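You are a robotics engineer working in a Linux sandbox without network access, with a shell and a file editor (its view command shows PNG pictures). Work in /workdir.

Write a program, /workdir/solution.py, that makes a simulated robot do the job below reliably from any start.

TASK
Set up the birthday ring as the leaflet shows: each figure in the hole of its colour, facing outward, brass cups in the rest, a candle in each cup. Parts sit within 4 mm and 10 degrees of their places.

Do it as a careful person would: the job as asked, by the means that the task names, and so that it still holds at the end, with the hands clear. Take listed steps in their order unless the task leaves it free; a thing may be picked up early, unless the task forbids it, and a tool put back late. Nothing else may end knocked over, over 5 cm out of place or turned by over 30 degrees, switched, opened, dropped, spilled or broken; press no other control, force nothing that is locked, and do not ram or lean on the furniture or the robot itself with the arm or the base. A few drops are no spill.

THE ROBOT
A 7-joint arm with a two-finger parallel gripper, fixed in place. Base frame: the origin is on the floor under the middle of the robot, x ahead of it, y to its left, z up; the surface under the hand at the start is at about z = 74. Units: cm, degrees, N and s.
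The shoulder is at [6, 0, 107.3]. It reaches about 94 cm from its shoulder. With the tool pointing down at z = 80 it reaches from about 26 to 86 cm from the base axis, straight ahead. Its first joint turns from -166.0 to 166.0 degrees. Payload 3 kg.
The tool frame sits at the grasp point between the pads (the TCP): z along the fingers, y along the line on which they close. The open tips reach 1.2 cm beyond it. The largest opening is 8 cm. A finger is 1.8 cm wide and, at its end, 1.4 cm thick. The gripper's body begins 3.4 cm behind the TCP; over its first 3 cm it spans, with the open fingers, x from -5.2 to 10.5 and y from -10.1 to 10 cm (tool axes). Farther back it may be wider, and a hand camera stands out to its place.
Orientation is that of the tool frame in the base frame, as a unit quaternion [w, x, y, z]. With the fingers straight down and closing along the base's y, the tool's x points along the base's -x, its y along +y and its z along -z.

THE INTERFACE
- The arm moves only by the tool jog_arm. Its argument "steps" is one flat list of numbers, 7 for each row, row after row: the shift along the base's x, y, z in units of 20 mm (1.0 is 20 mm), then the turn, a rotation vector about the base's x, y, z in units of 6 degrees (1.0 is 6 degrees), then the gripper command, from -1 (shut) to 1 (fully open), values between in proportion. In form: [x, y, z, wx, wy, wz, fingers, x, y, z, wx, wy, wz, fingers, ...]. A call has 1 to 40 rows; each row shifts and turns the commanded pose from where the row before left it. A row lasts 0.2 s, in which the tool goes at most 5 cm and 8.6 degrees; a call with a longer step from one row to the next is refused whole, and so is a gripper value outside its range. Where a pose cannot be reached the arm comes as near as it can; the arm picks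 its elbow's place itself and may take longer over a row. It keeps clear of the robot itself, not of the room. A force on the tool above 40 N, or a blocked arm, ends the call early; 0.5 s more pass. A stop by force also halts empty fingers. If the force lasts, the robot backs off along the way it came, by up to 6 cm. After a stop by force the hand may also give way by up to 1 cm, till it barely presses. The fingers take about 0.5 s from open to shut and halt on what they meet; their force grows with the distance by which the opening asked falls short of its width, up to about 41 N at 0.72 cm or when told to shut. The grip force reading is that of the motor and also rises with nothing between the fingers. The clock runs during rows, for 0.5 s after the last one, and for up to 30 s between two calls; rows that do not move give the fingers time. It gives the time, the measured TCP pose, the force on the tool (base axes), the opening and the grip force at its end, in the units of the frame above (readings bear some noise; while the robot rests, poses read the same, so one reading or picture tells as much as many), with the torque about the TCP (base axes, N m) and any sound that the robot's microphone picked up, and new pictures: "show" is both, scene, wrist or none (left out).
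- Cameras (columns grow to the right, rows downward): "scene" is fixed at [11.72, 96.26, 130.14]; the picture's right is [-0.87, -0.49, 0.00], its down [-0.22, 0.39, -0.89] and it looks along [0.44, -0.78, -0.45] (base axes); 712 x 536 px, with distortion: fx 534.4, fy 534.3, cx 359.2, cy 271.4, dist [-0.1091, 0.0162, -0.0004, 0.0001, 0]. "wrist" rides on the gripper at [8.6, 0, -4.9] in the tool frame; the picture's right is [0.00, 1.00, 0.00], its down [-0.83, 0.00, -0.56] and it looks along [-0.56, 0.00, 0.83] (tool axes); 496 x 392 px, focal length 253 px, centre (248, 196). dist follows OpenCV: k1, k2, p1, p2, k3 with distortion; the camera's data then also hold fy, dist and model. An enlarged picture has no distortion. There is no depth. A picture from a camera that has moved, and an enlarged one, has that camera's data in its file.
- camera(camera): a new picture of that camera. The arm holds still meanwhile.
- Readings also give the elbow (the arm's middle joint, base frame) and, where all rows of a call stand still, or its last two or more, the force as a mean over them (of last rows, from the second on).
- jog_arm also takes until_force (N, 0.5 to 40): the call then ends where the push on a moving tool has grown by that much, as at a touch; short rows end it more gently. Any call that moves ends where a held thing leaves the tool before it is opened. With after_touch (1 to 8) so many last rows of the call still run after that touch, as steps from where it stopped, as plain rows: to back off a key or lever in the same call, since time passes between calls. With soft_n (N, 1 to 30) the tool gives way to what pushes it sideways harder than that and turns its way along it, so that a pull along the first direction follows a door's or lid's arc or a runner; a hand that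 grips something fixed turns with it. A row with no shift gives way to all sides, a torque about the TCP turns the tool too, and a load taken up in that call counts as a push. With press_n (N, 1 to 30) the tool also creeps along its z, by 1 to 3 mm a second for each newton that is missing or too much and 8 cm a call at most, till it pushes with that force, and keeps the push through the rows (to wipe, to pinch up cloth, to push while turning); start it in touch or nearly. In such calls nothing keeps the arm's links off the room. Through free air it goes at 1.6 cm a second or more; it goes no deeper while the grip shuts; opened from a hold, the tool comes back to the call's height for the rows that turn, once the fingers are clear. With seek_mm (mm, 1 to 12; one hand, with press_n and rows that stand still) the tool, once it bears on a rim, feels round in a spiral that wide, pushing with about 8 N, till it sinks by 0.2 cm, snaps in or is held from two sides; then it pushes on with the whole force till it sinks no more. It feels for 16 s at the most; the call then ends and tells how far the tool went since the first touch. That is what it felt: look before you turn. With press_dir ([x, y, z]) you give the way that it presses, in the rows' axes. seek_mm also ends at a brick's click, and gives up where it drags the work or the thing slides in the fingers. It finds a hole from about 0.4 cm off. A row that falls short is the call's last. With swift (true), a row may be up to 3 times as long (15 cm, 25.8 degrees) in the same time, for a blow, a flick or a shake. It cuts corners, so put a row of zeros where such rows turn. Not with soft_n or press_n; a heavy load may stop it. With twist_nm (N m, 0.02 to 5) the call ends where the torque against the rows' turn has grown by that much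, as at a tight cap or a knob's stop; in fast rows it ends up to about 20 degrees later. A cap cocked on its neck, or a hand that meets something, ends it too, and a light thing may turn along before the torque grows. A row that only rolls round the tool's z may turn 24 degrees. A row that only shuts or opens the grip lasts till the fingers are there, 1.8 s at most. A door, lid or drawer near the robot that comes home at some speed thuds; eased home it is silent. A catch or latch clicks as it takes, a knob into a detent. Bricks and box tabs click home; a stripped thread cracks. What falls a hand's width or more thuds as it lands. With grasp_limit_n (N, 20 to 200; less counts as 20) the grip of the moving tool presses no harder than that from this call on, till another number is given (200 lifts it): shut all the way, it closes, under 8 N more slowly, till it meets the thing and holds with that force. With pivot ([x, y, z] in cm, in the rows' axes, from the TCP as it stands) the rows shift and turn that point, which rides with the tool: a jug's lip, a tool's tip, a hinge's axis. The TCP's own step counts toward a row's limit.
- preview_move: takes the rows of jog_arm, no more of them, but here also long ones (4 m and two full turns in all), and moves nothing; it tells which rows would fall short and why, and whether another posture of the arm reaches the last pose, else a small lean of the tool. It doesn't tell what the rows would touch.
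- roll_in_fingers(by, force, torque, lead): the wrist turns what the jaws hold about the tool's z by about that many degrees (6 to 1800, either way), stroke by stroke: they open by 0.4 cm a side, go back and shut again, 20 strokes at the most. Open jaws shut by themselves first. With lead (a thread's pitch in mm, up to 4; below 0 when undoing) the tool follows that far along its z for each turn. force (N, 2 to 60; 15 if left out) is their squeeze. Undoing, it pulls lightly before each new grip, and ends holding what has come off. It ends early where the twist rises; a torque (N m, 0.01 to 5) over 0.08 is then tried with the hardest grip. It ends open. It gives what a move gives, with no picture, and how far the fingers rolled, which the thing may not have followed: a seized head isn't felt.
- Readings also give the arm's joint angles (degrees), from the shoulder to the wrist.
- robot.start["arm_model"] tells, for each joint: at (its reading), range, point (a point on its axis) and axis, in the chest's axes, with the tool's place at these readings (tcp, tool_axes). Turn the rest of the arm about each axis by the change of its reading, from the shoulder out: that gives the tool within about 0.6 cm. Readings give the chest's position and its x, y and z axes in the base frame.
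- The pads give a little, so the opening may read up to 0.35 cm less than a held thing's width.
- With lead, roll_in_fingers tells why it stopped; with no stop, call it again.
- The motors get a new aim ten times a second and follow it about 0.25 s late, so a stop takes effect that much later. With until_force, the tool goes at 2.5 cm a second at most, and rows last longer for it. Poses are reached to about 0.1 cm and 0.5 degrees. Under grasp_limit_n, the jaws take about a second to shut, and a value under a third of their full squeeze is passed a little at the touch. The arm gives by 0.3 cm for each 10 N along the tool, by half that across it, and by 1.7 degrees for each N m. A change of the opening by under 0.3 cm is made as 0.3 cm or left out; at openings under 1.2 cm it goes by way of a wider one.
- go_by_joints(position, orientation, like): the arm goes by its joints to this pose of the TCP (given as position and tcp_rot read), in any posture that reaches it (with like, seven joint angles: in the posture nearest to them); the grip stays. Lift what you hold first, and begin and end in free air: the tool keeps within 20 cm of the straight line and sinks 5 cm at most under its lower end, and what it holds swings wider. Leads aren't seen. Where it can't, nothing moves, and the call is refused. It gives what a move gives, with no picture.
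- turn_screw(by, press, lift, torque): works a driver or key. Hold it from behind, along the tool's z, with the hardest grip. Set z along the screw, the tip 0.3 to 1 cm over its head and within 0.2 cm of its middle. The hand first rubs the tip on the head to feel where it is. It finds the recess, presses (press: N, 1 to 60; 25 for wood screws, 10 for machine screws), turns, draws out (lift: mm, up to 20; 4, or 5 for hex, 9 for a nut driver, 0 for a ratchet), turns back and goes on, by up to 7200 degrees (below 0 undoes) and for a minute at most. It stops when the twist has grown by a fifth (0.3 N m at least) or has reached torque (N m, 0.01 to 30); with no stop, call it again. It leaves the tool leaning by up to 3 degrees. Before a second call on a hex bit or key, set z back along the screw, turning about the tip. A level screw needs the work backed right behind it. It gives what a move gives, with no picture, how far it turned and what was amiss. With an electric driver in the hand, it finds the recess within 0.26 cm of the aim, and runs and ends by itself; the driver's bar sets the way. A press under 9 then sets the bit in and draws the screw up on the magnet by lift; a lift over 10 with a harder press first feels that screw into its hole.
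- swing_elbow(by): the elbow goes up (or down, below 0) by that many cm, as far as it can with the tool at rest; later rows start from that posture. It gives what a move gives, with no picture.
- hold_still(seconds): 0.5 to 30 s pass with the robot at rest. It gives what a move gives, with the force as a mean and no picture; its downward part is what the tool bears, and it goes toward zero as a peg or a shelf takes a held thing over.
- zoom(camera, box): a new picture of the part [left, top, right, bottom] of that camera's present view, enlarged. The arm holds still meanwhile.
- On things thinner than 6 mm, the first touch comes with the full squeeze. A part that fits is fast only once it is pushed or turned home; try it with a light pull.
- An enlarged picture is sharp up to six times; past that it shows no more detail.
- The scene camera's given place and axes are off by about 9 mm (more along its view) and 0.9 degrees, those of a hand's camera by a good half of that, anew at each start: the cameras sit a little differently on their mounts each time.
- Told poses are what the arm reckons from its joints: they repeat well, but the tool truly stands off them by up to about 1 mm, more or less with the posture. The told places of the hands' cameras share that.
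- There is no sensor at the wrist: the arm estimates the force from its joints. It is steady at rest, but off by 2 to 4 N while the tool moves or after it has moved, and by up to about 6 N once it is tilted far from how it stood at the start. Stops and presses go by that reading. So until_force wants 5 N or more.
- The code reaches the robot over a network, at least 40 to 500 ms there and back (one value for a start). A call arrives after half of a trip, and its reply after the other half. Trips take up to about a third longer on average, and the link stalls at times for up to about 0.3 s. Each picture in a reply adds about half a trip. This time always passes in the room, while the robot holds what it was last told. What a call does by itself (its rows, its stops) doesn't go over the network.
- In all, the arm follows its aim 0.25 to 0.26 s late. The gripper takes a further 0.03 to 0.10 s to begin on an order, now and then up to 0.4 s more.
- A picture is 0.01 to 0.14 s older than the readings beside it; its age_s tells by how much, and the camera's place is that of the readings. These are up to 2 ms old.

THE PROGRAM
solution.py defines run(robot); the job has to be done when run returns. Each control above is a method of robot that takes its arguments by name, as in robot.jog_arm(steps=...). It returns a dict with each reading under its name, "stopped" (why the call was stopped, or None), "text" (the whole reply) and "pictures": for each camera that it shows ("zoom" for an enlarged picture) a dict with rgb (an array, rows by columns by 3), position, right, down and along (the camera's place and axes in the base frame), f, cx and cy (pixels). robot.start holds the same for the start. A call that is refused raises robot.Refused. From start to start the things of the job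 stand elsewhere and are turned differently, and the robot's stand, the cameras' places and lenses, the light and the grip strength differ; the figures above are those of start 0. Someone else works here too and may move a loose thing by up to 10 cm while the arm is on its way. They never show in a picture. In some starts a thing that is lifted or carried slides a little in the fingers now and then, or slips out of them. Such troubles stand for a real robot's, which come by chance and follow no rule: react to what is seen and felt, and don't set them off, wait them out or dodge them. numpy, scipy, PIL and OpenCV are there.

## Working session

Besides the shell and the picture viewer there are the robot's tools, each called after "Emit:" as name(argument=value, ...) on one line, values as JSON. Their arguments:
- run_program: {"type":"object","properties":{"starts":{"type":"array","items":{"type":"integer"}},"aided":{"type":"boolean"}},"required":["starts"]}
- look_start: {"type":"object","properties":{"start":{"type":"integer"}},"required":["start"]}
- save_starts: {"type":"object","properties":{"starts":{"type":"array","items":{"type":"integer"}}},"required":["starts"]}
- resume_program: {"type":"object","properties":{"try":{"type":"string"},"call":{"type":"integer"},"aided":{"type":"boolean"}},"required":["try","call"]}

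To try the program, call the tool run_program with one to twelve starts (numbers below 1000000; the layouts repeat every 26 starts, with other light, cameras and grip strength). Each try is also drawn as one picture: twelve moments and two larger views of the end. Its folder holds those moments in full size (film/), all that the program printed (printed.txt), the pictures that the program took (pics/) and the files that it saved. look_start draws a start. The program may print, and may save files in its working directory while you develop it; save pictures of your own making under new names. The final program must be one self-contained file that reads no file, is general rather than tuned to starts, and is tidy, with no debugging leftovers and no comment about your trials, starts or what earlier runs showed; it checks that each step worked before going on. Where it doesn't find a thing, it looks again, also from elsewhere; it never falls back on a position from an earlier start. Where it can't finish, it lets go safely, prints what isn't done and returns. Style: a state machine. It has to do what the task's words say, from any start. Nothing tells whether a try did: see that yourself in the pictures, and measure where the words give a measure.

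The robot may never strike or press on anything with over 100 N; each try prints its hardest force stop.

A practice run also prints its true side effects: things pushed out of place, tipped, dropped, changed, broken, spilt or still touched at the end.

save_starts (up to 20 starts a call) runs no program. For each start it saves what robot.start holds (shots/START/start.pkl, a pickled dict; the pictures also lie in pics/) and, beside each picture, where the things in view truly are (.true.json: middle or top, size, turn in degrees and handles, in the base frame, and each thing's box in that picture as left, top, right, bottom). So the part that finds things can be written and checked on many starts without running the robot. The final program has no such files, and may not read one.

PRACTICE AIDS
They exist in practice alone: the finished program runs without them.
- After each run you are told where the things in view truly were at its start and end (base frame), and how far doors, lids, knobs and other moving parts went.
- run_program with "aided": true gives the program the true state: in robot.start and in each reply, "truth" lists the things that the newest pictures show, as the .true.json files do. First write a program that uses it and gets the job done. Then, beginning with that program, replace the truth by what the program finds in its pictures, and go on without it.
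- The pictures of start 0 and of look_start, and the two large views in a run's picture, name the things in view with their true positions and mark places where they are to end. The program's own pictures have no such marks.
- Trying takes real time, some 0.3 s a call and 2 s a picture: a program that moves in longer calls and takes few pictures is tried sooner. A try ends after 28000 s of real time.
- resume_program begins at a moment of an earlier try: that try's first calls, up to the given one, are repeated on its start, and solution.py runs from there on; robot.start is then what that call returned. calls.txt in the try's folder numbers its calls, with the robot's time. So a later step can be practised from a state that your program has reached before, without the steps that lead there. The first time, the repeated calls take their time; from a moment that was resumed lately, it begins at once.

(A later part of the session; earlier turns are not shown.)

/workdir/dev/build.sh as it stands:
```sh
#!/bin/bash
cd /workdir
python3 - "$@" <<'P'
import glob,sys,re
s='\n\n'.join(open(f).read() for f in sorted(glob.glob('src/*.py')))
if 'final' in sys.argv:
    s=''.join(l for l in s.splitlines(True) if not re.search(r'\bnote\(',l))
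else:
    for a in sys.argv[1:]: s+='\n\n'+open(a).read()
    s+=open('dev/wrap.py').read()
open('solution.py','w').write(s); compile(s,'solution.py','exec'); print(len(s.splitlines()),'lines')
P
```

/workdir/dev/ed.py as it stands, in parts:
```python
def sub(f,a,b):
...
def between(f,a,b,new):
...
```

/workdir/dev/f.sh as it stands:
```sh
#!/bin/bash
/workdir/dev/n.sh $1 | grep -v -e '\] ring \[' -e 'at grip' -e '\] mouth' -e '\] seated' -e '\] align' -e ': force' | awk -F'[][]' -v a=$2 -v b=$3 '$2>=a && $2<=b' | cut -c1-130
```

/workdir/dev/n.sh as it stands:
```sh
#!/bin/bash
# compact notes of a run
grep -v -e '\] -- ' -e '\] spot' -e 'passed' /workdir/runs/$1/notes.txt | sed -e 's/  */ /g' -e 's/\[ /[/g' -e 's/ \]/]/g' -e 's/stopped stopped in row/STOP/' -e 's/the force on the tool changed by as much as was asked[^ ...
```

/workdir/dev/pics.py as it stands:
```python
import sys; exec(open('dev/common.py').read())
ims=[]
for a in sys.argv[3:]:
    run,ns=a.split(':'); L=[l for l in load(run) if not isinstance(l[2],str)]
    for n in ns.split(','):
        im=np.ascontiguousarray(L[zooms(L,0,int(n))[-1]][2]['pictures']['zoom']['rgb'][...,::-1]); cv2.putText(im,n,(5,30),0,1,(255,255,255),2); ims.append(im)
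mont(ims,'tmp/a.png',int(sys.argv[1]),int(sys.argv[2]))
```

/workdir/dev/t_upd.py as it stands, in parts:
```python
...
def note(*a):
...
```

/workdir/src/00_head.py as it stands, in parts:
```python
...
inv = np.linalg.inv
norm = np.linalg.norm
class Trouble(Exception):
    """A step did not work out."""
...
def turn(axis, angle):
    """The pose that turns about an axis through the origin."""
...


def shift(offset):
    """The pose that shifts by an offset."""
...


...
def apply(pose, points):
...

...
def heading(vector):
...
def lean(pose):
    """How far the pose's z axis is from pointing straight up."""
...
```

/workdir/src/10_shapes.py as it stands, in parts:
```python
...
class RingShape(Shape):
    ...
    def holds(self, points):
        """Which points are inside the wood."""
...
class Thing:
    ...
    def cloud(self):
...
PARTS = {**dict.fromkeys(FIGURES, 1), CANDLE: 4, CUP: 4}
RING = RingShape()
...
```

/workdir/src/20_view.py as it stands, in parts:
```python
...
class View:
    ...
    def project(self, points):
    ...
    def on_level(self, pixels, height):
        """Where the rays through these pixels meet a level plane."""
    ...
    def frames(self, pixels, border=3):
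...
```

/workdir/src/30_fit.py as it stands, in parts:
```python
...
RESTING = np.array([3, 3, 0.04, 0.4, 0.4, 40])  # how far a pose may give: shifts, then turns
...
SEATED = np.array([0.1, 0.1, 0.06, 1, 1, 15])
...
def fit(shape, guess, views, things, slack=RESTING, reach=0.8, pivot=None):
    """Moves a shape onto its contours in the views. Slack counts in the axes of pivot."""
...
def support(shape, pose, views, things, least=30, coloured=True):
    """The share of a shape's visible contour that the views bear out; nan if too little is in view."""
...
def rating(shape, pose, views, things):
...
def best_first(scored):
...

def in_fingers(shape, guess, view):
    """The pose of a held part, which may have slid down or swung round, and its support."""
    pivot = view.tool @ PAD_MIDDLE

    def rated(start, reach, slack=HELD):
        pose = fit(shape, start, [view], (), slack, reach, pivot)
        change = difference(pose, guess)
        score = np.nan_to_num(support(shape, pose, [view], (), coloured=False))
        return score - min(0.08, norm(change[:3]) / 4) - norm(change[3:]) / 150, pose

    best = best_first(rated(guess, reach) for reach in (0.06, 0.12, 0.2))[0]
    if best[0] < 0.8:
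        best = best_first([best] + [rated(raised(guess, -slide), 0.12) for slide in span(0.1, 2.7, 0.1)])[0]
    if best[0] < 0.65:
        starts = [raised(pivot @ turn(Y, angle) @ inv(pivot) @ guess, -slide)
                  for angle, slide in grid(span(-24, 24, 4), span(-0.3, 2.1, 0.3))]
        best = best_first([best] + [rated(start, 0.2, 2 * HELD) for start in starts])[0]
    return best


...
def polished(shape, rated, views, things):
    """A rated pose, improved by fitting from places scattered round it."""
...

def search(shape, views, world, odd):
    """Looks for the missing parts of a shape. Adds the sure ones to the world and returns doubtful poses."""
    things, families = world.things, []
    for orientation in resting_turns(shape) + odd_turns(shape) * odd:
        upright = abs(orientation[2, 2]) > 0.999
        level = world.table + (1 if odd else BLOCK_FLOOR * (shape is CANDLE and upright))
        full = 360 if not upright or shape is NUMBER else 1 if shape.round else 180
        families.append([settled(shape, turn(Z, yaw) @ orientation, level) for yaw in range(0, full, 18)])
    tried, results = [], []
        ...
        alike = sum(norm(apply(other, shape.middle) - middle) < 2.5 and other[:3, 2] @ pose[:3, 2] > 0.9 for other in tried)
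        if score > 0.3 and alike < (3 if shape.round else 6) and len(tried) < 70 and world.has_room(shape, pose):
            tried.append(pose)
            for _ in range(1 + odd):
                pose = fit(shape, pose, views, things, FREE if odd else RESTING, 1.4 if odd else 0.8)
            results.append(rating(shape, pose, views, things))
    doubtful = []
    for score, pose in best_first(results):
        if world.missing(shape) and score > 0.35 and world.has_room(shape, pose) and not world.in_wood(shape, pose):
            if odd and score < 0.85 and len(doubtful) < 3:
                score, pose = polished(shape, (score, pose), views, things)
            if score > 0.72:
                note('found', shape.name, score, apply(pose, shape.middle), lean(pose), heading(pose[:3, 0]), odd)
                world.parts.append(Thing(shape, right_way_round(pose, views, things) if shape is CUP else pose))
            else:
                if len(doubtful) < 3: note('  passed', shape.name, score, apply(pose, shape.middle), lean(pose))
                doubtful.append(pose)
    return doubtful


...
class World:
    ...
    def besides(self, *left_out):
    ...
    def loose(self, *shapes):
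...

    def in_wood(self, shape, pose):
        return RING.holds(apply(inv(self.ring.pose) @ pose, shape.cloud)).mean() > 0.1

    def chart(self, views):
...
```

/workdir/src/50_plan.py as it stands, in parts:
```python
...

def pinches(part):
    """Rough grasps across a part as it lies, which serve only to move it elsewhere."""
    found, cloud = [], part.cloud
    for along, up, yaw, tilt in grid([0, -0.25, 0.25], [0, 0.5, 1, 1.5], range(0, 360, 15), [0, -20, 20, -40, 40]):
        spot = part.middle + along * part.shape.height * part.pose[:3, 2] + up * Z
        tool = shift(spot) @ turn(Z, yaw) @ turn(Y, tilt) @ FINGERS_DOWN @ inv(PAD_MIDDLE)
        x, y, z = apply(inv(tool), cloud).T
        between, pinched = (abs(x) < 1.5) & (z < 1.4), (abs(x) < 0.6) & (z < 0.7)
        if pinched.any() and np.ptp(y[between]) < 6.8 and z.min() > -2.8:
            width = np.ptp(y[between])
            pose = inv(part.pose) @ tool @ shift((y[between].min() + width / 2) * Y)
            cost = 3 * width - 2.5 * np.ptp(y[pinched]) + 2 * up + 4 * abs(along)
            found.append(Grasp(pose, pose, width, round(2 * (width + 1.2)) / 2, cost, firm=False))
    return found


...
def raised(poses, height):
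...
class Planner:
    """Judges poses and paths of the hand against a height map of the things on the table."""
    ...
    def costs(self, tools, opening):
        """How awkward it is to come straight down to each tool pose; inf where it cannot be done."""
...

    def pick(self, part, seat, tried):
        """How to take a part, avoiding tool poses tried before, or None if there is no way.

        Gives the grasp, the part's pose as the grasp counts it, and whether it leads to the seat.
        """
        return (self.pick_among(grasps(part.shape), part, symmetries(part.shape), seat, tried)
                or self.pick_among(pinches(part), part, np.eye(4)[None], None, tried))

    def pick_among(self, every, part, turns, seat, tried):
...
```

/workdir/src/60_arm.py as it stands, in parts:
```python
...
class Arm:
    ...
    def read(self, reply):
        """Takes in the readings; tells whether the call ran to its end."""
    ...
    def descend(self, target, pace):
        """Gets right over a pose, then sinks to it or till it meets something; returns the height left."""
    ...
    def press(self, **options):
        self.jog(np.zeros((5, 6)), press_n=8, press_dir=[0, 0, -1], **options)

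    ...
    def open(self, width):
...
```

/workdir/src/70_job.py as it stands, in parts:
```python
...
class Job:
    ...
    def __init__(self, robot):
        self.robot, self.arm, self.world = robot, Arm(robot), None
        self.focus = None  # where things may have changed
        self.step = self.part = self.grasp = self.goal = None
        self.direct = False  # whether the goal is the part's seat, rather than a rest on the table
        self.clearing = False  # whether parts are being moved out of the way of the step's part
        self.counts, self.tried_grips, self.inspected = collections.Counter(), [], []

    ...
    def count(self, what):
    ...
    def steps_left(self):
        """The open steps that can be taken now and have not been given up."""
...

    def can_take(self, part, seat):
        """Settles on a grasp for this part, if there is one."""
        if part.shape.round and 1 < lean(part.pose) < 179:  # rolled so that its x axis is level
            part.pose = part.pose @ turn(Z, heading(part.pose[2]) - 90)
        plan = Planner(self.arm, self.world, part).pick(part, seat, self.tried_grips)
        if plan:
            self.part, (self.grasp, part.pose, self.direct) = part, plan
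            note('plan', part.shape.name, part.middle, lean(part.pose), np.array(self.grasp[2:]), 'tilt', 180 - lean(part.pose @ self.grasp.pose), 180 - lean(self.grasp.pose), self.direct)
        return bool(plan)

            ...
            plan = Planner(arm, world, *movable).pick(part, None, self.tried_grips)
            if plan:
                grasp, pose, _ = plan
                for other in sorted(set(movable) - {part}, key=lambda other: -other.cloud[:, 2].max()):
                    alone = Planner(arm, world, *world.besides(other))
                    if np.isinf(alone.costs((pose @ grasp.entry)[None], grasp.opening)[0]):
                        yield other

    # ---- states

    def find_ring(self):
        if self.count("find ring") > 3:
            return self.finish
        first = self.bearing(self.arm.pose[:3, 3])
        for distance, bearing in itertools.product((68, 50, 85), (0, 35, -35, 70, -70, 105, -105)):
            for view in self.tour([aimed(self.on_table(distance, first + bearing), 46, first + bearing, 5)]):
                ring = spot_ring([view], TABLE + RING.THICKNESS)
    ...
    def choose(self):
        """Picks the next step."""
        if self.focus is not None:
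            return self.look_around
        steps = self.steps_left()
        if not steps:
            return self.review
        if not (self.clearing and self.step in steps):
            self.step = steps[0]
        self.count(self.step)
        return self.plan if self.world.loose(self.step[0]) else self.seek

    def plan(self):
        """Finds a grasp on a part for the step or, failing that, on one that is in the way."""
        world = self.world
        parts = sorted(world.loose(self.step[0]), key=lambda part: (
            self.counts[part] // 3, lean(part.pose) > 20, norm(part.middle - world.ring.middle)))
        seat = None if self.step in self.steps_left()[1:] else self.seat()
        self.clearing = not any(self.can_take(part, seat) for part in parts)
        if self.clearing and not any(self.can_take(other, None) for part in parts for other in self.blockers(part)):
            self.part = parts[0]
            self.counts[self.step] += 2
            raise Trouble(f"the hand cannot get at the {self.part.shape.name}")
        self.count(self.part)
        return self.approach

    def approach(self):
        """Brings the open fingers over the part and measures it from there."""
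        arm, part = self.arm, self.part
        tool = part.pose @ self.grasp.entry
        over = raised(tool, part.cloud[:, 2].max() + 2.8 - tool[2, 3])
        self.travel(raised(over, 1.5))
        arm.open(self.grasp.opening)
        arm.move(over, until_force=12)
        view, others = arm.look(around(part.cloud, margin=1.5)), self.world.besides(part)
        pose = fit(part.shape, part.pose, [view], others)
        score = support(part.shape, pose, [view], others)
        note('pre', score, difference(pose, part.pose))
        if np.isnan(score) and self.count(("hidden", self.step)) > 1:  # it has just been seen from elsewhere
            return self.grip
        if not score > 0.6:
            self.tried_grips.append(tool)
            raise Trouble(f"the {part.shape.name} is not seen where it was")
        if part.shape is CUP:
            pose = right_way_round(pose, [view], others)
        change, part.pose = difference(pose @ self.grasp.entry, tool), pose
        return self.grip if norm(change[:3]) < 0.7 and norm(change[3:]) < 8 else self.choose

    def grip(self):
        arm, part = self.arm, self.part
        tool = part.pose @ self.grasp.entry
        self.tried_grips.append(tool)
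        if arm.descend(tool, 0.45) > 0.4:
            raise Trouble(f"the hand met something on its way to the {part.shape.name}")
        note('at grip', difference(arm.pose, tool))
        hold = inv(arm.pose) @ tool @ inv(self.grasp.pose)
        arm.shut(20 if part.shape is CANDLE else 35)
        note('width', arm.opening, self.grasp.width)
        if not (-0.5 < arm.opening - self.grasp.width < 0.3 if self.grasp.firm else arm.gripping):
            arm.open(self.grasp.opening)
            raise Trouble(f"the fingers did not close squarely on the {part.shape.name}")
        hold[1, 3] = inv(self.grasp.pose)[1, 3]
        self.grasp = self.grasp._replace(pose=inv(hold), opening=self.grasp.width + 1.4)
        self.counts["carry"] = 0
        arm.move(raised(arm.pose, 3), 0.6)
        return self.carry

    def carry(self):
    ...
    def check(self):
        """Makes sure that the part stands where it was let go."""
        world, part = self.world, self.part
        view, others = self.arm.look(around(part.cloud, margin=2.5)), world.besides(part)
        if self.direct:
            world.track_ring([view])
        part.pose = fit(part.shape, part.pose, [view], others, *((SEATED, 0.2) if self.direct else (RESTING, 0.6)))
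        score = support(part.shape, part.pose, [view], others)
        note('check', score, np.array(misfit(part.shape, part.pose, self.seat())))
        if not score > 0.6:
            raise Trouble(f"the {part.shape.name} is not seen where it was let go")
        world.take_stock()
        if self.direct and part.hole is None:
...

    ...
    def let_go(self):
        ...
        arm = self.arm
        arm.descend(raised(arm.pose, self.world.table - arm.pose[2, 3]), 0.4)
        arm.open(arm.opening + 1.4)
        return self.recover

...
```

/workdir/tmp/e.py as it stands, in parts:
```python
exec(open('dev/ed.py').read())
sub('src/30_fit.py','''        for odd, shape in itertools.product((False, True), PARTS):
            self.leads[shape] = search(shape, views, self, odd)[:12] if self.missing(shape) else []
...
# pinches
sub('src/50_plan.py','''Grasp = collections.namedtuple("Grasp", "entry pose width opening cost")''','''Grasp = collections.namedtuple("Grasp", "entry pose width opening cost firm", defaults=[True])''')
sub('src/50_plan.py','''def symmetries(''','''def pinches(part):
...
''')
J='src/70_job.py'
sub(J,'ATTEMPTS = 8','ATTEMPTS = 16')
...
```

View /workdir/tmp/a.png

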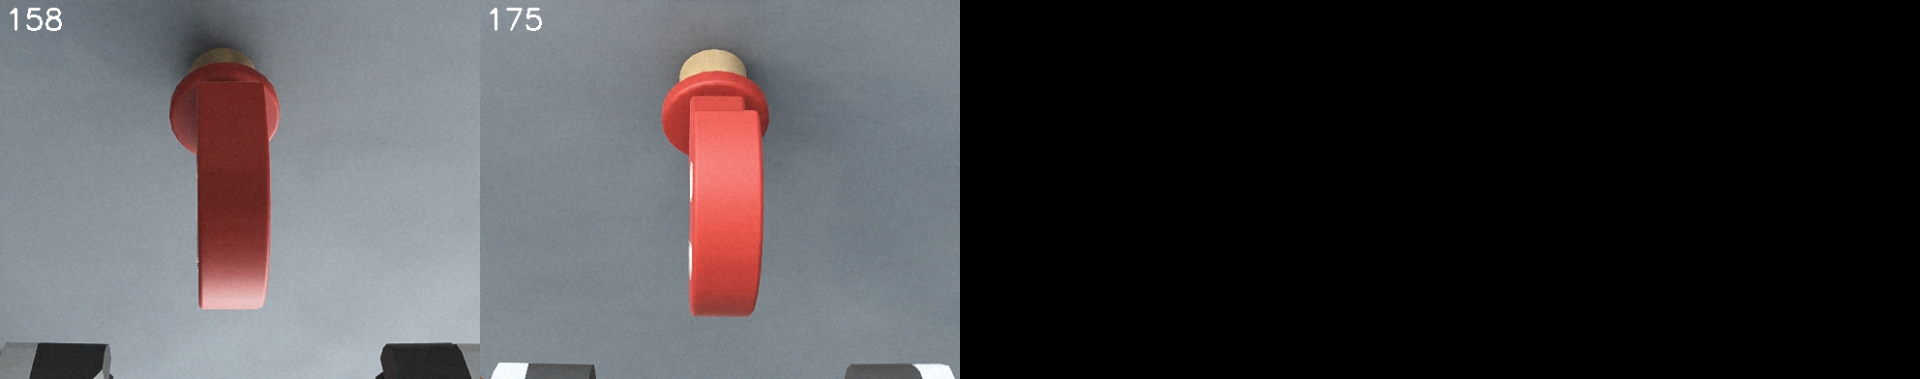

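```bash
cd /workdir && dev/f.sh 015_start16 625 790; grep -A2 -e '^\[686\]' -e '^\[687\]' runs/015_start16/notes.txt | cut -c1-250;  python3 dev/pics.py 4 480 015_start16:671,680,682,685,697,712,723,750
```

```text
[630] hold 0.98 [0.01 0.04 -0.02 -0.51 -0.08 0.]
[633] hold 0.92 [0. 0. 0.03 -0.15 0.44 -0.]
[634] insert [0.01 0.02 -0.08 -0.18 -0.03 -0.05]
[638] check 0.91 [0.08 0.39]
[638] plan candle [41.69 44.59 78.59] 0.05 [1.2 4. 0. 1.] tilt 0.05 0.0 True
[645] pre 0.98 [-0.03 0.01 -0.03 -0.17 0.12 -0.]
[647] width 1.1 1.2
[648] goal True [70.27 18.95 76.5] 0.01 0.12
[650] INJECTED DROP 0.6 [60.69 32.02 86.97]
[652] TROUBLE injected
[663] found candle 0.84 [60.59 32.08 79.16] 0.2 -0.0 False
[663] plan candle [60.59 32.08 79.16] 0.2 [1.2 4. 0. 1.] tilt 0.2 0.0 True
[668] pre 0.68 [0.01 0.1 0.02 -0.08 0.03 -0.]
[670] width 1.13 1.2
[671] goal True [70.27 18.95 76.5] 0.01 0.21
[677] hold 0.79 [-0.63 0. -0.62 -0.16 -9.15 -0.02]
[677] goal True [70.26 18.95 76.45] 0.01 8.96
[682] hold 0.9 [0.03 0.01 -0.03 -0.16 -0.51 -0.02]
[685] hold 0.86 [0.08 0. -0.08 -0.02 0.75 -0.01]
[686] insert [0. 0.02 0.57 -0.28 -0.14 0.33]
[687] press {'soft_n': 3} [0.05 0.06 0.55 -0.29 -0.3 0.34]
[688] goal True [70.27 18.96 76.46] 0.01 8.72
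[694] hold 0.95 [0.02 0.02 -0.04 -0.17 0.46 -0.03]
[697] hold 0.84 [0.05 -0.01 -0.03 0.03 0.15 0.]
[698] insert [-0.01 0.03 0.62 0.04 -0.24 -0.29]
[699] press {'soft_n': 3} [0.04 0.05 0.61 0.2 -0.27 -0.29]
[700] goal True [70.26 18.95 76.46] 0.0 8.12
[706] hold 0.96 [0.04 0.02 -0.03 -0.16 0.06 -0.02]
[709] hold 0.93 [0.07 -0. -0.04 0.07 1.75 -0.01]
[712] hold 0.92 [0.03 -0. -0.01 -0.01 1.56 -0.02]
[713] insert [0.07 -0.08 0.78 -0.4 -0.01 0.05]
[714] press {'soft_n': 3} [0.09 -0.05 0.77 -0.31 0.05 -0.05]
[715] goal False [41.64 44.61 74.13] 0.0 4.78
[720] hold 0.99 [-0. -0. -0.02 -0.02 0.94 -0.01]
[723] hold 0.99 [0.01 0. -0.01 -0. 0.44 -0.01]
[728] check 0.98 [38.18 0.11]
[728] plan candle [41.72 44.19 78.57] 0.11 [1.2 4. 0. 1.] tilt 4.98 5.0 True
[735] pre 0.98 [0. 0.01 -0.04 -0.1 -0.02 0.]
[737] width 1.1 1.2
[738] goal True [70.26 18.95 76.46] 0.0 4.96
[744] hold 0.98 [-0. -0.01 0. -0.34 0.43 0.03]
[747] hold 0.97 [0.03 -0. 0. 0.01 0.43 -0.]
[748] insert [-0.05 -0.03 -0.09 0.08 -0.06 0.19]
[752] check 0.91 [0.1 0.54]
[752] plan candle [41.62 -40.4 78.61] 0.04 [1.2 4. 0. 1.] tilt 0.04 0.0 True
[760] pre 0.97 [0.03 -0.04 -0.02 -0.05 0.02 -0.]
[762] width 1.09 1.2
[763] goal True [58.07 14.83 76.5] 0.0 0.2
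[765] INJECTED DROP 0.75 [60.1 -0.04 96.]
[767] TROUBLE injected
[778] found candle 1.0 [60.16 -0.06 80.72] 0.13 -0.0 True
[778] plan candle [60.16 -0.06 80.72] 0.13 [1.2 4. 0.65 1.] tilt 0.13 0.0 True
[783] pre 0.97 [0.02 0.01 -0.02 0.16 -0.01 -0.]
[785] width 1.04 1.2
[786] goal True [58.07 14.83 76.5] 0.0 0.19
[686]    stopped stopped in row 9: the force on the tool changed by as much as was asked; the commanded pose now lies on the ro [70.19, 19.46, 83.28] [0.6, 0.0, 1.1] 1.13
[686] insert [ 0.    0.02  0.57 -0.28 -0.14  0.33]
[687] press {'soft_n': 3} [ 0.05  0.06  0.55 -0.29 -0.3   0.34]
[688] -- carry ('candle', 6)
[688] goal True [70.27 18.96 76.46] 0.01 8.72
```

View /workdir/tmp/a.png

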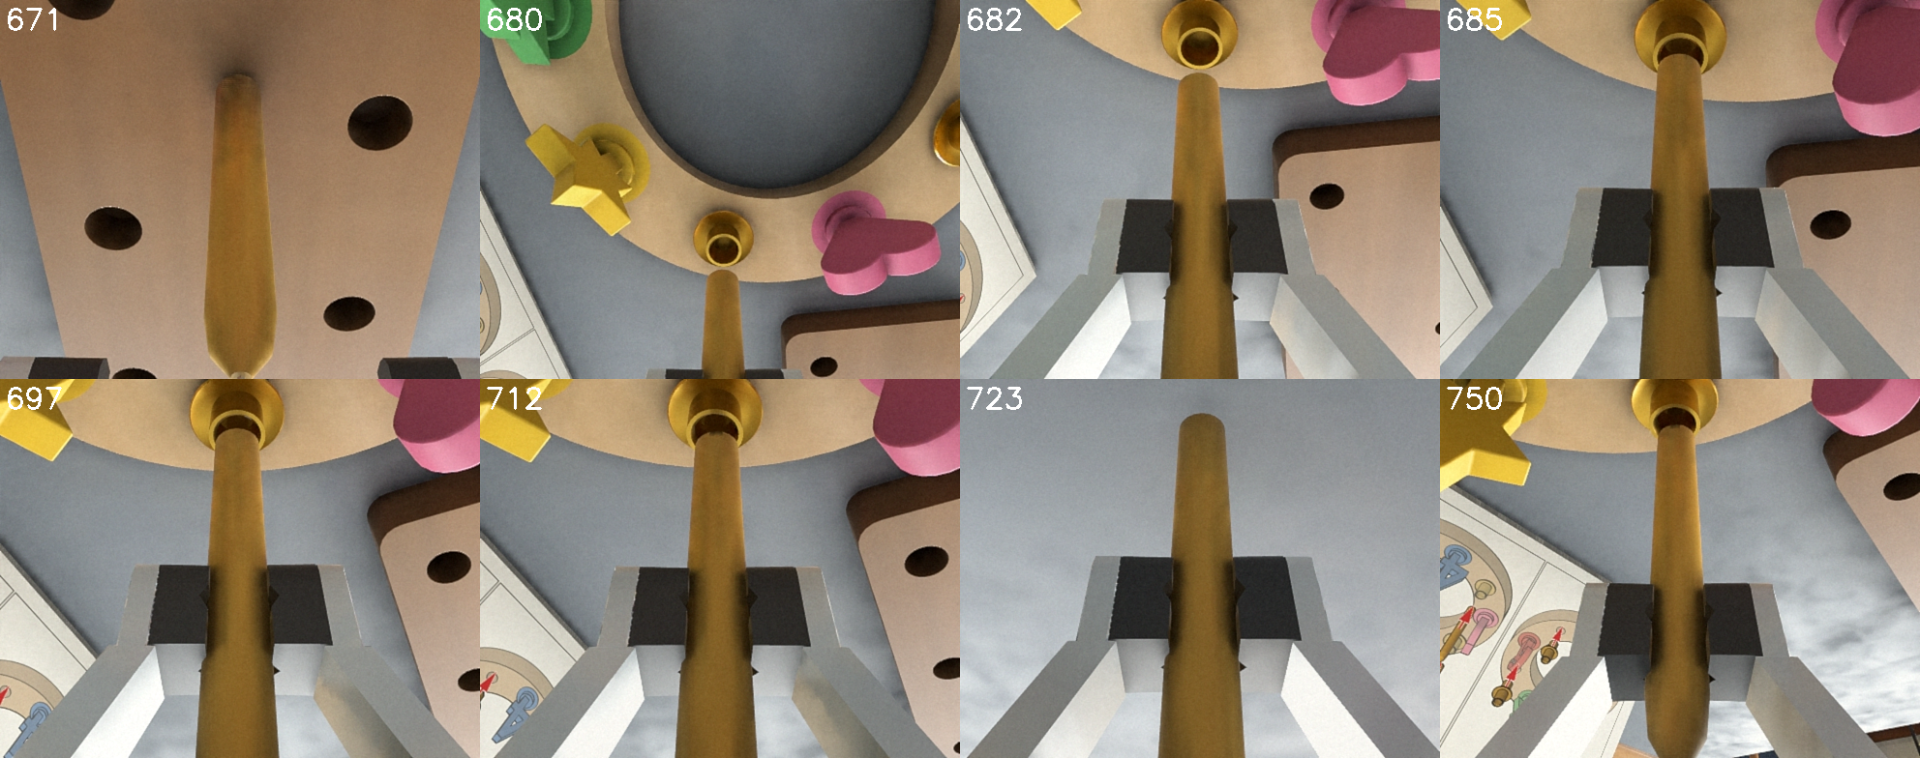

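```bash
cd /workdir && cp -r src tmp/src_before_016 && cat dev/t_upd.py dev/ed.py && python3 - <<'P'
exec(open('dev/ed.py').read())
f='src/30_fit.py'
sub(f,'''def search(shape, views, world, odd):''','''def at_right_level(shape, rated, views, world):
    """A rated pose or, if the views bear that out better, the same on top of a block or the ring."""
    score, pose = rated
    middle = apply(pose, shape.middle)
    height = middle[2] + world.ring.pose[2, 3] - apply(pose, shape.cloud)[:, 2].min()
    for view in views:
        if score < 0.95 and view.frames(view.project(middle)):
            higher = fit(shape, shift(view.on_level(view.project(middle), height) - middle) @ pose, views, world.things)
            rated = best_first([rated, rating(shape, higher, views, world.things)])[0]
    if rated[0] > score: note('level', shape.name, score, rated[0])
    return rated if rated[0] > score + 0.04 else (score, pose)


def search(shape, views, world, odd):''')
sub(f,'''            if odd and score < 0.85 and len(doubtful) < 3:
                score, pose = polished(shape, (score, pose), views, things)
''','''            if odd and score < 0.85 and len(doubtful) < 3:
                score, pose = polished(shape, (score, pose), views, things)
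            elif not odd and score > 0.6:
                score, pose = at_right_level(shape, (score, pose), views, world)
''')
P
dev/build.sh; dev/n.sh 015_start16 | grep 'found'
```

```text
"""re-runs the update of a state: run:n"""
exec(open('dev/common.py').read())
def note(*a):
    if a[0] not in ('seated',): print('  ',*[round(float(x),2) if isinstance(x,(float,np.floating)) else x for x in a])
for arg in sys.argv[1:]:
    run,n=arg.split(':'); n=int(n); L=log(run); S=states(run)
    k=max(i for i,s in enumerate(S) if s['n']<n and s['what'] in('look_around','survey','seek','review')); s=S[k]
    I=zooms(L,s['n']+1,S[k+1]['n']); vs=[View(*rawview(L,i,s)) for i in I]; w=mkworld(s); t=time.time()
    print(arg,s['what'],I)
    if s['what']=='survey': w.chart(vs)
    w.update(vs); print('   %.0f s'%(time.time()-t))
    for t in truths([L[i] for i in I]):
        if 'block' not in t['name'] and any(k in t['name'] for k in SH):
            e=min((norm(p.middle-t['centre']),abs(lean(p.pose)-t['tilt'])) for p in w.parts)
            if e[0]>0.4 or e[1]>5: print('   MISS',t['name'],t['centre'],t['tilt'],np.array(e))
def sub(f,a,b):
    f='/workdir/'+f; s=open(f).read(); assert s.count(a)==1,(f,a,s.count(a)); open(f,'w').write(s.replace(a,b))
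def between(f,a,b,new):
    f='/workdir/'+f; s=open(f).read(); i=s.index(a); j=s.index(b,i) if b else len(s); open(f,'w').write(s[:i]+new+s[j:])
1721 lines
[52] found star 0.95 [80.86 45.43 77.63] 0.24 30.13 False
[52] found tree 0.97 [74.14 39.81 78.04] 0.47 117.38 False
[52] found heart 1.0 [47.08 15.3 77.36] 0.12 42.39 False
[52] found toadstool 0.91 [72.91 30.84 77.38] 0.67 108.38 False
[52] found number 0.98 [50.42 27.94 78.02] 0.19 45.74 False
[52] found candle 0.99 [64.42 -20.85 79.04] 0.23 0.0 False
[52] found candle 0.97 [64.35 -15.05 79.11] 0.52 0.0 False
[52] found candle 0.97 [64.36 -9.24 79.11] 0.17 0.0 False
[52] found candle 0.96 [64.4 -26.66 79.07] 0.14 0.0 False
[52] found cup 1.0 [36.05 -14.5 75.61] 0.15 0.0 False
[52] found cup 0.99 [46.07 -30.23 75.66] 0.2 0.0 False
[52] found cup 0.94 [76.22 -9.84 75.71] 0.12 0.0 False
[52] found cup 0.93 [67.94 -36.66 75.71] 0.2 0.0 False
[76] found star 0.98 [79.4 29.56 77.65] 0.45 161.75 False
[122] found tree 0.95 [76.22 33.62 78.06] 0.55 109.21 False
[267] found cup 0.92 [75.19 -13.31 75.73] 0.26 0.0 False
[316] found cup 0.85 [61.63 -10.33 75.55] 64.39 14.19 False
[428] found cup 0.78 [62.38 -10.07 75.56] 64.38 -2.85 False
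[444] found cup 0.83 [61.81 -10.51 77.45] 67.37 5.93 True
[491] found cup 0.84 [60.64 -26.51 77.64] 113.11 14.75 True
[517] found cup 0.85 [56.52 -40.48 75.63] 117.4 10.88 False
[592] found candle 0.96 [61.81 -2.88 79.02] 0.06 -0.0 False
[663] found candle 0.84 [60.59 32.08 79.16] 0.2 -0.0 False
[778] found candle 1.0 [60.16 -0.06 80.72] 0.13 -0.0 True
```

```bash
cd /workdir && python3 dev/t_upd.py 015_start16:52 015_start16:316 015_start16:428 015_start16:444 015_start16:491 015_start16:517 015_start16:592 015_start16:663 015_start16:778 015_start5:337 015_start5:381 015_start5:52 015_start6:52
```

```text
015_start16:52 survey [22, 25, 28, 31, 34, 37, 40, 43, 46, 49, 52]
   leaflet [83.89 14.24  2.33] 0.25
   block [ 60.64 -17.89] [22. 12.] 90.0
   block [60.39 36.86] [21.5 12.5] 90.0
   present [ 91.6  -32.91] [20.44 11.21] 53.97
   found star 0.95 [80.86 45.43 77.63] 0.24 30.13 False
   found tree 0.97 [74.14 39.81 78.04] 0.47 117.38 False
   found heart 1.0 [47.08 15.3  77.36] 0.12 42.39 False
   found toadstool 0.91 [72.91 30.84 77.38] 0.67 108.38 False
   found number 0.98 [50.42 27.94 78.02] 0.19 45.74 False
   found candle 0.99 [ 64.42 -20.85  79.04] 0.23 0.0 False
   found candle 0.97 [ 64.35 -15.05  79.11] 0.52 0.0 False
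   found candle 0.97 [64.36 -9.24 79.11] 0.17 0.0 False
   found candle 0.96 [ 64.4  -26.66  79.07] 0.14 0.0 False
   found cup 1.0 [ 36.05 -14.5   75.61] 0.15 0.0 False
   mouth [0.81 0.49]
   found cup 0.99 [ 46.07 -30.23  75.66] 0.2 0.0 False
   mouth [0.64 0.73]
   found cup 0.94 [76.22 -9.84 75.71] 0.12 0.0 False
   mouth [0.62 1.27]
   found cup 0.93 [ 67.94 -36.66  75.71] 0.2 0.0 False
   mouth [0.47 0.8 ]
   15 s
015_start16:316 look_around [310, 313, 316]
   found cup 0.85 [ 61.63 -10.33  75.55] 64.39 14.19 False
   mouth []
   1 s
   MISS brass cup [61.7, -10.5, 77.5] 65 [1.96 0.61]
015_start16:428 look_around [422, 425, 428]
   level cup 0.78 0.79
   found cup 0.78 [ 62.38 -10.07  75.56] 64.38 -2.85 False
   mouth []
   1 s
   MISS brass cup [61.7, -10.5, 77.5] 65 [2.1  0.62]
015_start16:444 look_around [438, 441, 444]
   level cup 0.65 0.74
   found cup 0.74 [ 61.78 -10.5   77.6 ] 64.64 4.23 False
   mouth [0.63]
   1 s
015_start16:491 look_around [485, 488, 491]
   level cup 0.69 0.82
   found cup 0.82 [ 60.63 -26.48  77.69] 117.13 11.64 False
   mouth [0.21 0.21]
   1 s
015_start16:517 look_around [511, 514, 517]
   found cup 0.85 [ 56.52 -40.48  75.63] 117.4 10.88 False
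   mouth [0.26 0.19]
   1 s
015_start16:592 look_around [586, 589, 592]
   found candle 0.96 [61.81 -2.88 79.02] 0.06 -0.0 False
   1 s
   MISS beeswax candle [61.8, -2.9, 78.5] 0 [0.53 0.06]
015_start16:663 look_around [657, 660, 663]
   level candle 0.84 0.98
   found candle 0.98 [60.59 32.08 80.72] 0.08 0.0 False
   1 s
015_start16:778 look_around [772, 775, 778]
   found candle 1.0 [60.16 -0.06 80.72] 0.13 -0.0 True
   2 s
015_start5:337 look_around [331, 334, 337]
   found cup 0.82 [60.08 11.7  77.41] 66.02 101.27 True
   mouth []
   3 s
015_start5:381 look_around [375, 378, 381]
   found cup 0.84 [59.66 16.14 75.48] 64.53 158.51 False
   mouth []
   1 s
015_start5:52 survey [33, 36, 39, 42, 45, 48, 51, 54, 57, 60, 63]
   leaflet [83.18 28.77 -6.3 ] 0.25
   block [60.81 -7.61] [22.5 12. ] 90.0
   block [60.56 46.89] [21.5 12.5] 90.0
   present [ 93.76 -24.35] [19.61 12.06] 78.69
   found star 0.97 [65.91 64.99 77.65] 0.49 66.07 False
   found tree 0.97 [44.03 36.19 78.  ] 0.24 76.18 False
   found heart 0.98 [73.29 45.64 77.36] 0.23 -0.65 False
   found toadstool 0.96 [74.91 54.26 77.29] 0.44 144.55 False
   found number 0.97 [72.23 40.1  78.04] 0.44 88.64 False
   found candle 0.99 [ 64.43 -10.88  79.05] 0.11 0.0 False
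   found candle 0.98 [ 64.43 -16.68  79.04] 0.01 -0.0 False
   found candle 0.96 [64.45 -5.06 79.06] 0.24 -0.0 False
   found candle 0.96 [64.44  0.75 79.05] 0.27 0.0 False
   found cup 0.98 [ 74.79 -16.19  75.67] 0.13 -0.0 False
   mouth [0.73 1.14]
   found cup 0.95 [75.22 -2.66 75.72] 0.13 0.0 False
   mouth [0.91 1.07 0.56]
   found cup 0.95 [ 59.73 -25.06  75.67] 0.14 -0.0 False
   mouth [0.71 0.54 0.63 0.52]
   found cup 0.94 [44.75  2.93 75.67] 0.29 0.0 False
   mouth [0.64 0.54]
   17 s
015_start6:52 survey [22, 25, 28, 31, 34, 37, 40, 43, 46, 49, 52]
   leaflet [85.93 19.51 -0.61] 0.19
   block [60.18 47.01] [21.  12.5] 90.0
   block [58.84 -7.  ] [22.81 12.42] 85.43
   block [34.68 86.51] [22.5  9. ] -0.0
   present [ 93.77 -24.13] [20.74 12.85] 75.96
   found star 0.96 [49.28 55.47 77.59] 0.6 51.69 False
   found tree 0.99 [77.57 41.66 77.98] 0.44 38.44 False
   found heart 0.97 [51.01 21.71 77.34] 0.26 148.19 False
   found toadstool 0.96 [41.01 48.63 77.27] 0.08 62.04 False
   found number 0.99 [44.59 16.89 77.99] 0.19 -109.34 False
   found candle 0.97 [ 62.38 -10.23  79.06] 0.36 -0.0 False
   found candle 0.96 [ 61.94 -16.    79.05] 0.08 0.0 False
   found candle 0.96 [63.28  1.37 79.01] 0.26 -0.0 False
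   found candle 0.96 [62.85 -4.41 79.  ] 0.24 -0.0 False
   found cup 0.97 [52.22 13.18 75.62] 0.18 -0.0 False
   mouth [1.52 0.75 0.79]
   found cup 0.96 [79.52 -1.86 75.63] 0.21 -0.0 False
   mouth [0.81 1.09]
   found cup 0.95 [ 60.92 -21.62  75.67] 0.28 -0.0 False
   mouth [0.63 0.63 1.   0.78]
   found cup 0.95 [ 75.72 -14.69  75.7 ] 0.19 0.0 False
   mouth [0.58 1.21]
   16 s
```

```bash
cd /workdir && python3 - <<'P'
exec(open('dev/ed.py').read())
f='src/30_fit.py'
between(f,'def at_right_level','def search(','''def at_right_level(shape, rated, views, world):
    """A rated pose or, if that is more likely, the same on top of a block or the ring."""
    score, pose = rated
    middle = apply(pose, shape.middle)
    height = middle[2] + world.ring.pose[2, 3] - apply(pose, shape.cloud)[:, 2].min()
    to_beat = score - 0.15 if lean(pose) > 40 and world.in_block(middle) else score + 0.04
    starts = [shift(view.on_level(view.project(middle), height) - middle) @ pose
              for view in views if to_beat < 1 and view.frames(view.project(middle))]
    higher = best_first(rating(shape, fit(shape, start, views, world.things), views, world.things) for start in starts)
    if higher and higher[0][0] > to_beat: note('level', shape.name, score, higher[0][0])
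    return higher[0] if higher and higher[0][0] > to_beat else rated


''')
sub(f,'''    def in_wood(self, shape, pose):
        return RING.holds(apply(inv(self.ring.pose) @ pose, shape.cloud)).mean() > 0.1
''','''    def in_ring(self, shape, pose):
        return RING.holds(apply(inv(self.ring.pose) @ pose, shape.cloud)).mean() > 0.1

    def in_block(self, point):
        return any((abs(apply(inv(thing.pose), point)) < thing.shape.cloud.max(0)).all()
                   for thing in self.fixtures if thing.shape.name == "block")
''')
sub(f,'world.in_wood(','world.in_ring(')
f='src/70_job.py'
sub(f,'''        pose = fit(part.shape, part.pose, [view], others)
        score = support(part.shape, pose, [view], others)
''','''        pose = remeasured(part, view, others)
        score = support(part.shape, pose, [view], others)
''')
sub(f,'''        part.pose = fit(part.shape, part.pose, [view], others, *((SEATED, 0.2) if self.direct else (RESTING, 0.6)))
''','''        part.pose = fit(part.shape, part.pose, [view], others, SEATED, 0.2) if self.direct else remeasured(part, view, others)
''')
sub('src/30_fit.py','''def in_fingers(''','''def remeasured(part, view, things):
    """The pose of a resting part in a new view, where it may have shifted a little."""
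    poses = (fit(part.shape, part.pose, [view], things, RESTING, reach) for reach in (0.8, 0.2))
    return best_first(rating(part.shape, pose, [view], things) for pose in poses)[0][1]


def in_fingers(''')
# let_go keeps track of the part
sub(f,'''        arm.descend(raised(arm.pose, self.world.table - arm.pose[2, 3]), 0.4)
''','''        arm.descend(raised(arm.pose, self.world.table - arm.pose[2, 3]), 0.4)
        self.part.pose = arm.pose @ inv(self.grasp.pose)
''')
sub('src/60_arm.py','np.zeros((5, 6)), press_n','np.zeros((10, 6)), press_n')
# clearing
sub(f,'''        self.clearing = False  # whether parts are being moved out of the way of the step's part
''','''        self.aside = []  # parts that have been moved out of the way of the step's part
''')
sub(f,'if not (self.clearing and self.step in steps):','if not (self.aside and self.step in steps):')
sub(f,'''            self.step = steps[0]
''','''            self.step, self.aside = steps[0], []
''')
between(f,'    def can_take(','    # ---- states','''    def can_take(self, part, seat, roughness):
        """Settles on a grasp for this part, if there is one."""
        if part.shape.round and 1 < lean(part.pose) < 179:  # rolled so that its x axis is level
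            part.pose = part.pose @ turn(Z, heading(part.pose[2]) - 90)
        plan = Planner(self.arm, self.world, part).pick(part, seat, self.tried_grips, roughness)
        if plan:
            self.part, (self.grasp, part.pose, self.direct) = part, plan
            note('plan', part.shape.name, part.middle, lean(part.pose), np.array(self.grasp[2:]), 'tilt', 180 - lean(part.pose @ self.grasp.pose), 180 - lean(self.grasp.pose), self.direct)
        return bool(plan)

    def blockers(self, part, roughness):
        """The parts that keep the hand from this one: loose ones if that is enough, the tallest first."""
        arm, world = self.arm, self.world
        for movable in (world.loose(*PARTS), world.parts):
            plan = Planner(arm, world, *movable).pick(part, None, self.tried_grips, roughness)
            if plan:
                grasp, pose, _ = plan
                for other in sorted(set(movable) - {part}, key=lambda other: -other.cloud[:, 2].max()):
                    alone = Planner(arm, world, *world.besides(other))
                    if np.isinf(alone.costs((pose @ grasp.entry)[None], grasp.opening)[0]):
                        yield other

    def candidates(self):
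        """The loose parts for the step: first those that have not failed, and that stand or are in the way."""
        def rank(part):
            distance = norm(part.middle - self.world.ring.middle)
            return self.counts[part] // 3, lean(part.pose) > 20 and distance > RING.OUTER + 7, distance

        parts = self.world.loose(self.step[0])
        return sorted(set(parts) - set(self.aside) or parts, key=rank)

''')
between(f,'    def plan(self):','    def approach(','''    def plan(self):
        """Finds a grasp on a part for the step or, failing that, on one that is in the way."""
        parts = self.candidates()
        seat = None if self.step in self.steps_left()[1:] else self.seat()
        for roughness in (7, np.inf):
            if any(self.can_take(part, seat, roughness) for part in parts):
                return self.approach
            if any(self.can_take(other, None, roughness) for part in parts for other in self.blockers(part, roughness)):
                self.aside.append(self.part)
                return self.approach
        self.part = parts[0]
        self.counts[self.step] += 2
        raise Trouble(f"the hand cannot get at the {self.part.shape.name}")

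''')
sub(f,'''        arm, part = self.arm, self.part
        tool = part.pose @ self.grasp.entry
        over =''','''        arm, part = self.arm, self.part
        self.count(part)
        tool = part.pose @ self.grasp.entry
        over =''')
sub(f,'''        self.counts["carry"] = 0
''','''        self.counts["carry"] = 0
        if part not in self.aside:
            self.aside = []
''')
f='src/50_plan.py'
sub(f,'''    def pick(self, part, seat, tried):''','''    def pick(self, part, seat, tried, roughness):''')
sub(f,'''self.pick_among(pinches(part), part''','''self.pick_among(pinches(part, roughness), part''')
sub(f,'''def pinches(part):
    """Rough grasps across a part as it lies, which serve only to move it elsewhere."""''','''def pinches(part, roughness):
    """Grasps across a part as it lies, which serve only to move it elsewhere; none costs more than roughness."""''')
sub(f,'''cost, firm=False))
    return found''','''cost, firm=False))
    return [pinch for pinch in found if pinch.cost < roughness]''')
P
dev/build.sh; python3 dev/t_upd.py 015_start16:316 015_start16:428 015_start16:444 015_start16:491 015_start16:663; cat dev/t_pick.py
```

```text
1744 lines
015_start16:316 look_around [310, 313, 316]
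   level cup 0.85 0.76
   found cup 0.76 [ 61.81 -10.5   77.6 ] 64.58 4.26 False
   mouth [0.52]
   1 s
015_start16:428 look_around [422, 425, 428]
   level cup 0.78 0.79
   found cup 0.79 [ 61.79 -10.49  77.62] 64.62 3.93 False
   mouth [0.56]
   1 s
015_start16:444 look_around [438, 441, 444]
   level cup 0.65 0.74
   found cup 0.74 [ 61.78 -10.5   77.6 ] 64.64 4.23 False
   mouth [0.63]
   1 s
015_start16:491 look_around [485, 488, 491]
   level cup 0.69 0.82
   found cup 0.82 [ 60.63 -26.48  77.69] 117.13 11.64 False
   mouth [0.21 0.21]
   1 s
015_start16:663 look_around [657, 660, 663]
   level candle 0.84 0.98
   found candle 0.98 [60.59 32.08 80.72] 0.08 0.0 False
   1 s
"""re-runs the plan of a state: run:n"""
exec(open('dev/common.py').read())
def note(*a): print('  ',*[round(float(x),2) if isinstance(x,(float,np.floating)) else x for x in a])
def mkjob(run,s):
    class R: start=load(run)[0][2]
    job=Job(R); job.world=mkworld(s); job.arm.joints=s['joints']; job.arm.told=s['pose']; job.arm.opening=s['opening']; job.step=(SH[s['step'][0]],s['step'][1]); return job
for arg in sys.argv[1:]:
    run,n=arg.split(':'); s=[s for s in states(run) if s['n']<=int(n) and s['what']=='plan'][-1]
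    job=mkjob(run,s); t=time.time()
    try: print(arg,job.plan().__name__,job.clearing,'%.1f s'%(time.time()-t))
    except Trouble as e: print(arg,e)
```

```bash
cd /workdir && python3 - <<'P'
exec(open('dev/ed.py').read())
f='src/70_job.py'
sub(f,'''        parts = self.world.loose(self.step[0])
        return sorted(set(parts) - set(self.aside) or parts, key=rank)
''','''        return sorted(set(self.world.loose(self.step[0])) - set(self.aside), key=rank)
''')
sub(f,'return self.plan if self.world.loose(self.step[0]) else self.seek','return self.plan if self.candidates() else self.seek')
sub('dev/t_pick.py','job.clearing','len(job.aside)')
P
dev/build.sh; dev/n.sh 015_start10 | grep '\] plan candle' ; python3 dev/t_pick.py 015_start10:375 015_start10:395 015_start10:413 015_start10:475 015_start10:517 015_start5:381 015_start16:122 015_start5:337; dev/f.sh 015_start16 108 150
```

```text
1743 lines
[276] plan candle [60.99 6.68 79.05] 0.08 [1.2 4. 0. 1.] tilt 0.08 0.0 True
[299] plan candle [61.26 0.88 79.08] 0.19 [1.2 4. 0. 1.] tilt 0.19 0.0 True
[324] plan candle [61.48 -4.89 79.08] 0.16 [1.2 4. 0. 1.] tilt 0.16 0.0 True
[346] plan candle [61.73 -10.67 79.05] 0.12 [1.2 4. 0. 1.] tilt 0.12 0.0 True
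[372] plan candle [64.93 11.57 74.73] 90.31 [6.66 8. 17.65 0.] tilt 20.0 98.35 False
[393] plan candle [62.31 12.67 74.74] 90.13 [4.33 5.5 13.28 0.] tilt 0.0 90.13 False
[413] plan candle [62.4 12.64 74.7] 90.1 [4.88 6. 15.05 0.] tilt 20.0 101.51 False
[433] plan candle [62.07 12.46 74.74] 90.12 [4.37 5.5 13.63 0.] tilt 20.0 103.32 False
[454] plan candle [61.76 12.36 74.69] 90.08 [5.5 6.5 16.87 0.] tilt 20.0 100.12 False
[475] plan candle [61.68 18.28 80.91] 0.26 [1.2 4. 0. 1.] tilt 0.26 0.0 False
[496] plan candle [43.56 45.45 78.58] 0.07 [1.2 4. 0. 1.] tilt 0.07 0.0 False
[517] plan candle [60.41 13.9 74.71] 90.23 [3.87 5. 7.22 0.] tilt 0.0 90.23 False
[543] plan candle [43.68 45.34 78.57] 0.03 [1.2 4. 0. 1.] tilt 0.03 0.0 True
[614] plan candle [60.41 -28.98 74.66] 90.16 [1.2 4. 0.75 1.] tilt 5.16 85.0 True
   plan candle [74.48 17.28 80.91] 0.33 [1.2 4.  0.  1. ] tilt 0.33 0.0 False
015_start10:375 approach 1 10.0 s
   plan candle [62.31 12.67 74.74] 90.13 [ 4.33  5.5  13.28  0.  ] tilt 0.0 90.13 False
015_start10:395 approach 0 1.0 s
   plan candle [62.4  12.64 74.7 ] 90.1 [ 4.88  6.   15.05  0.  ] tilt 20.0 101.51 False
015_start10:413 approach 0 1.0 s
   plan candle [61.68 18.28 80.91] 0.26 [1.2 4.  0.  1. ] tilt 0.26 0.0 False
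015_start10:475 approach 1 10.0 s
   plan candle [43.68 45.34 78.57] 0.03 [1.2 4.  0.  1. ] tilt 0.03 0.0 True
015_start10:517 approach 0 5.2 s
   plan cup [59.66 16.14 75.48] 64.53 [2.09 3.5  6.28 0.  ] tilt 0.0 64.53 False
015_start5:381 approach 0 0.6 s
   plan tree [76.22 33.62 78.06] 0.55 [3.28 6.   1.5  1.  ] tilt 0.55 0.0 False
015_start16:122 approach 0 2.1 s
   plan cup [60.08 11.7  77.41] 66.02 [3.29 6.   4.75 1.  ] tilt 27.32 60.0 False
015_start5:337 approach 0 1.4 s
[109] INJECTED DROP 0.2 [76.16 33.64 90.3]
[111] TROUBLE injected
[122] found tree 0.95 [76.22 33.62 78.06] 0.55 109.21 False
[122] plan tree [76.22 33.62 78.06] 0.55 [3.28 6. 1.5 1.] tilt 0.55 0.0 False
[127] pre 1.0 [-0. 0.03 0.01 0.3 -0.21 0.26]
[129] width 3.25 3.28
[130] goal False [41.64 49.61 74.13] 0.0 0.36
[136] hold 0.87 [-0.08 0.34 -0.04 -3.99 -0.48 0.41]
[139] hold 0.99 [0. 0. 0. -0.07 0. -0.05]
[144] check 0.93 [54.33 61.07]
[144] plan tree [41.72 49.51 78.02] 0.55 [1.19 4. 0. 1.] tilt 0.55 0.0 True
```

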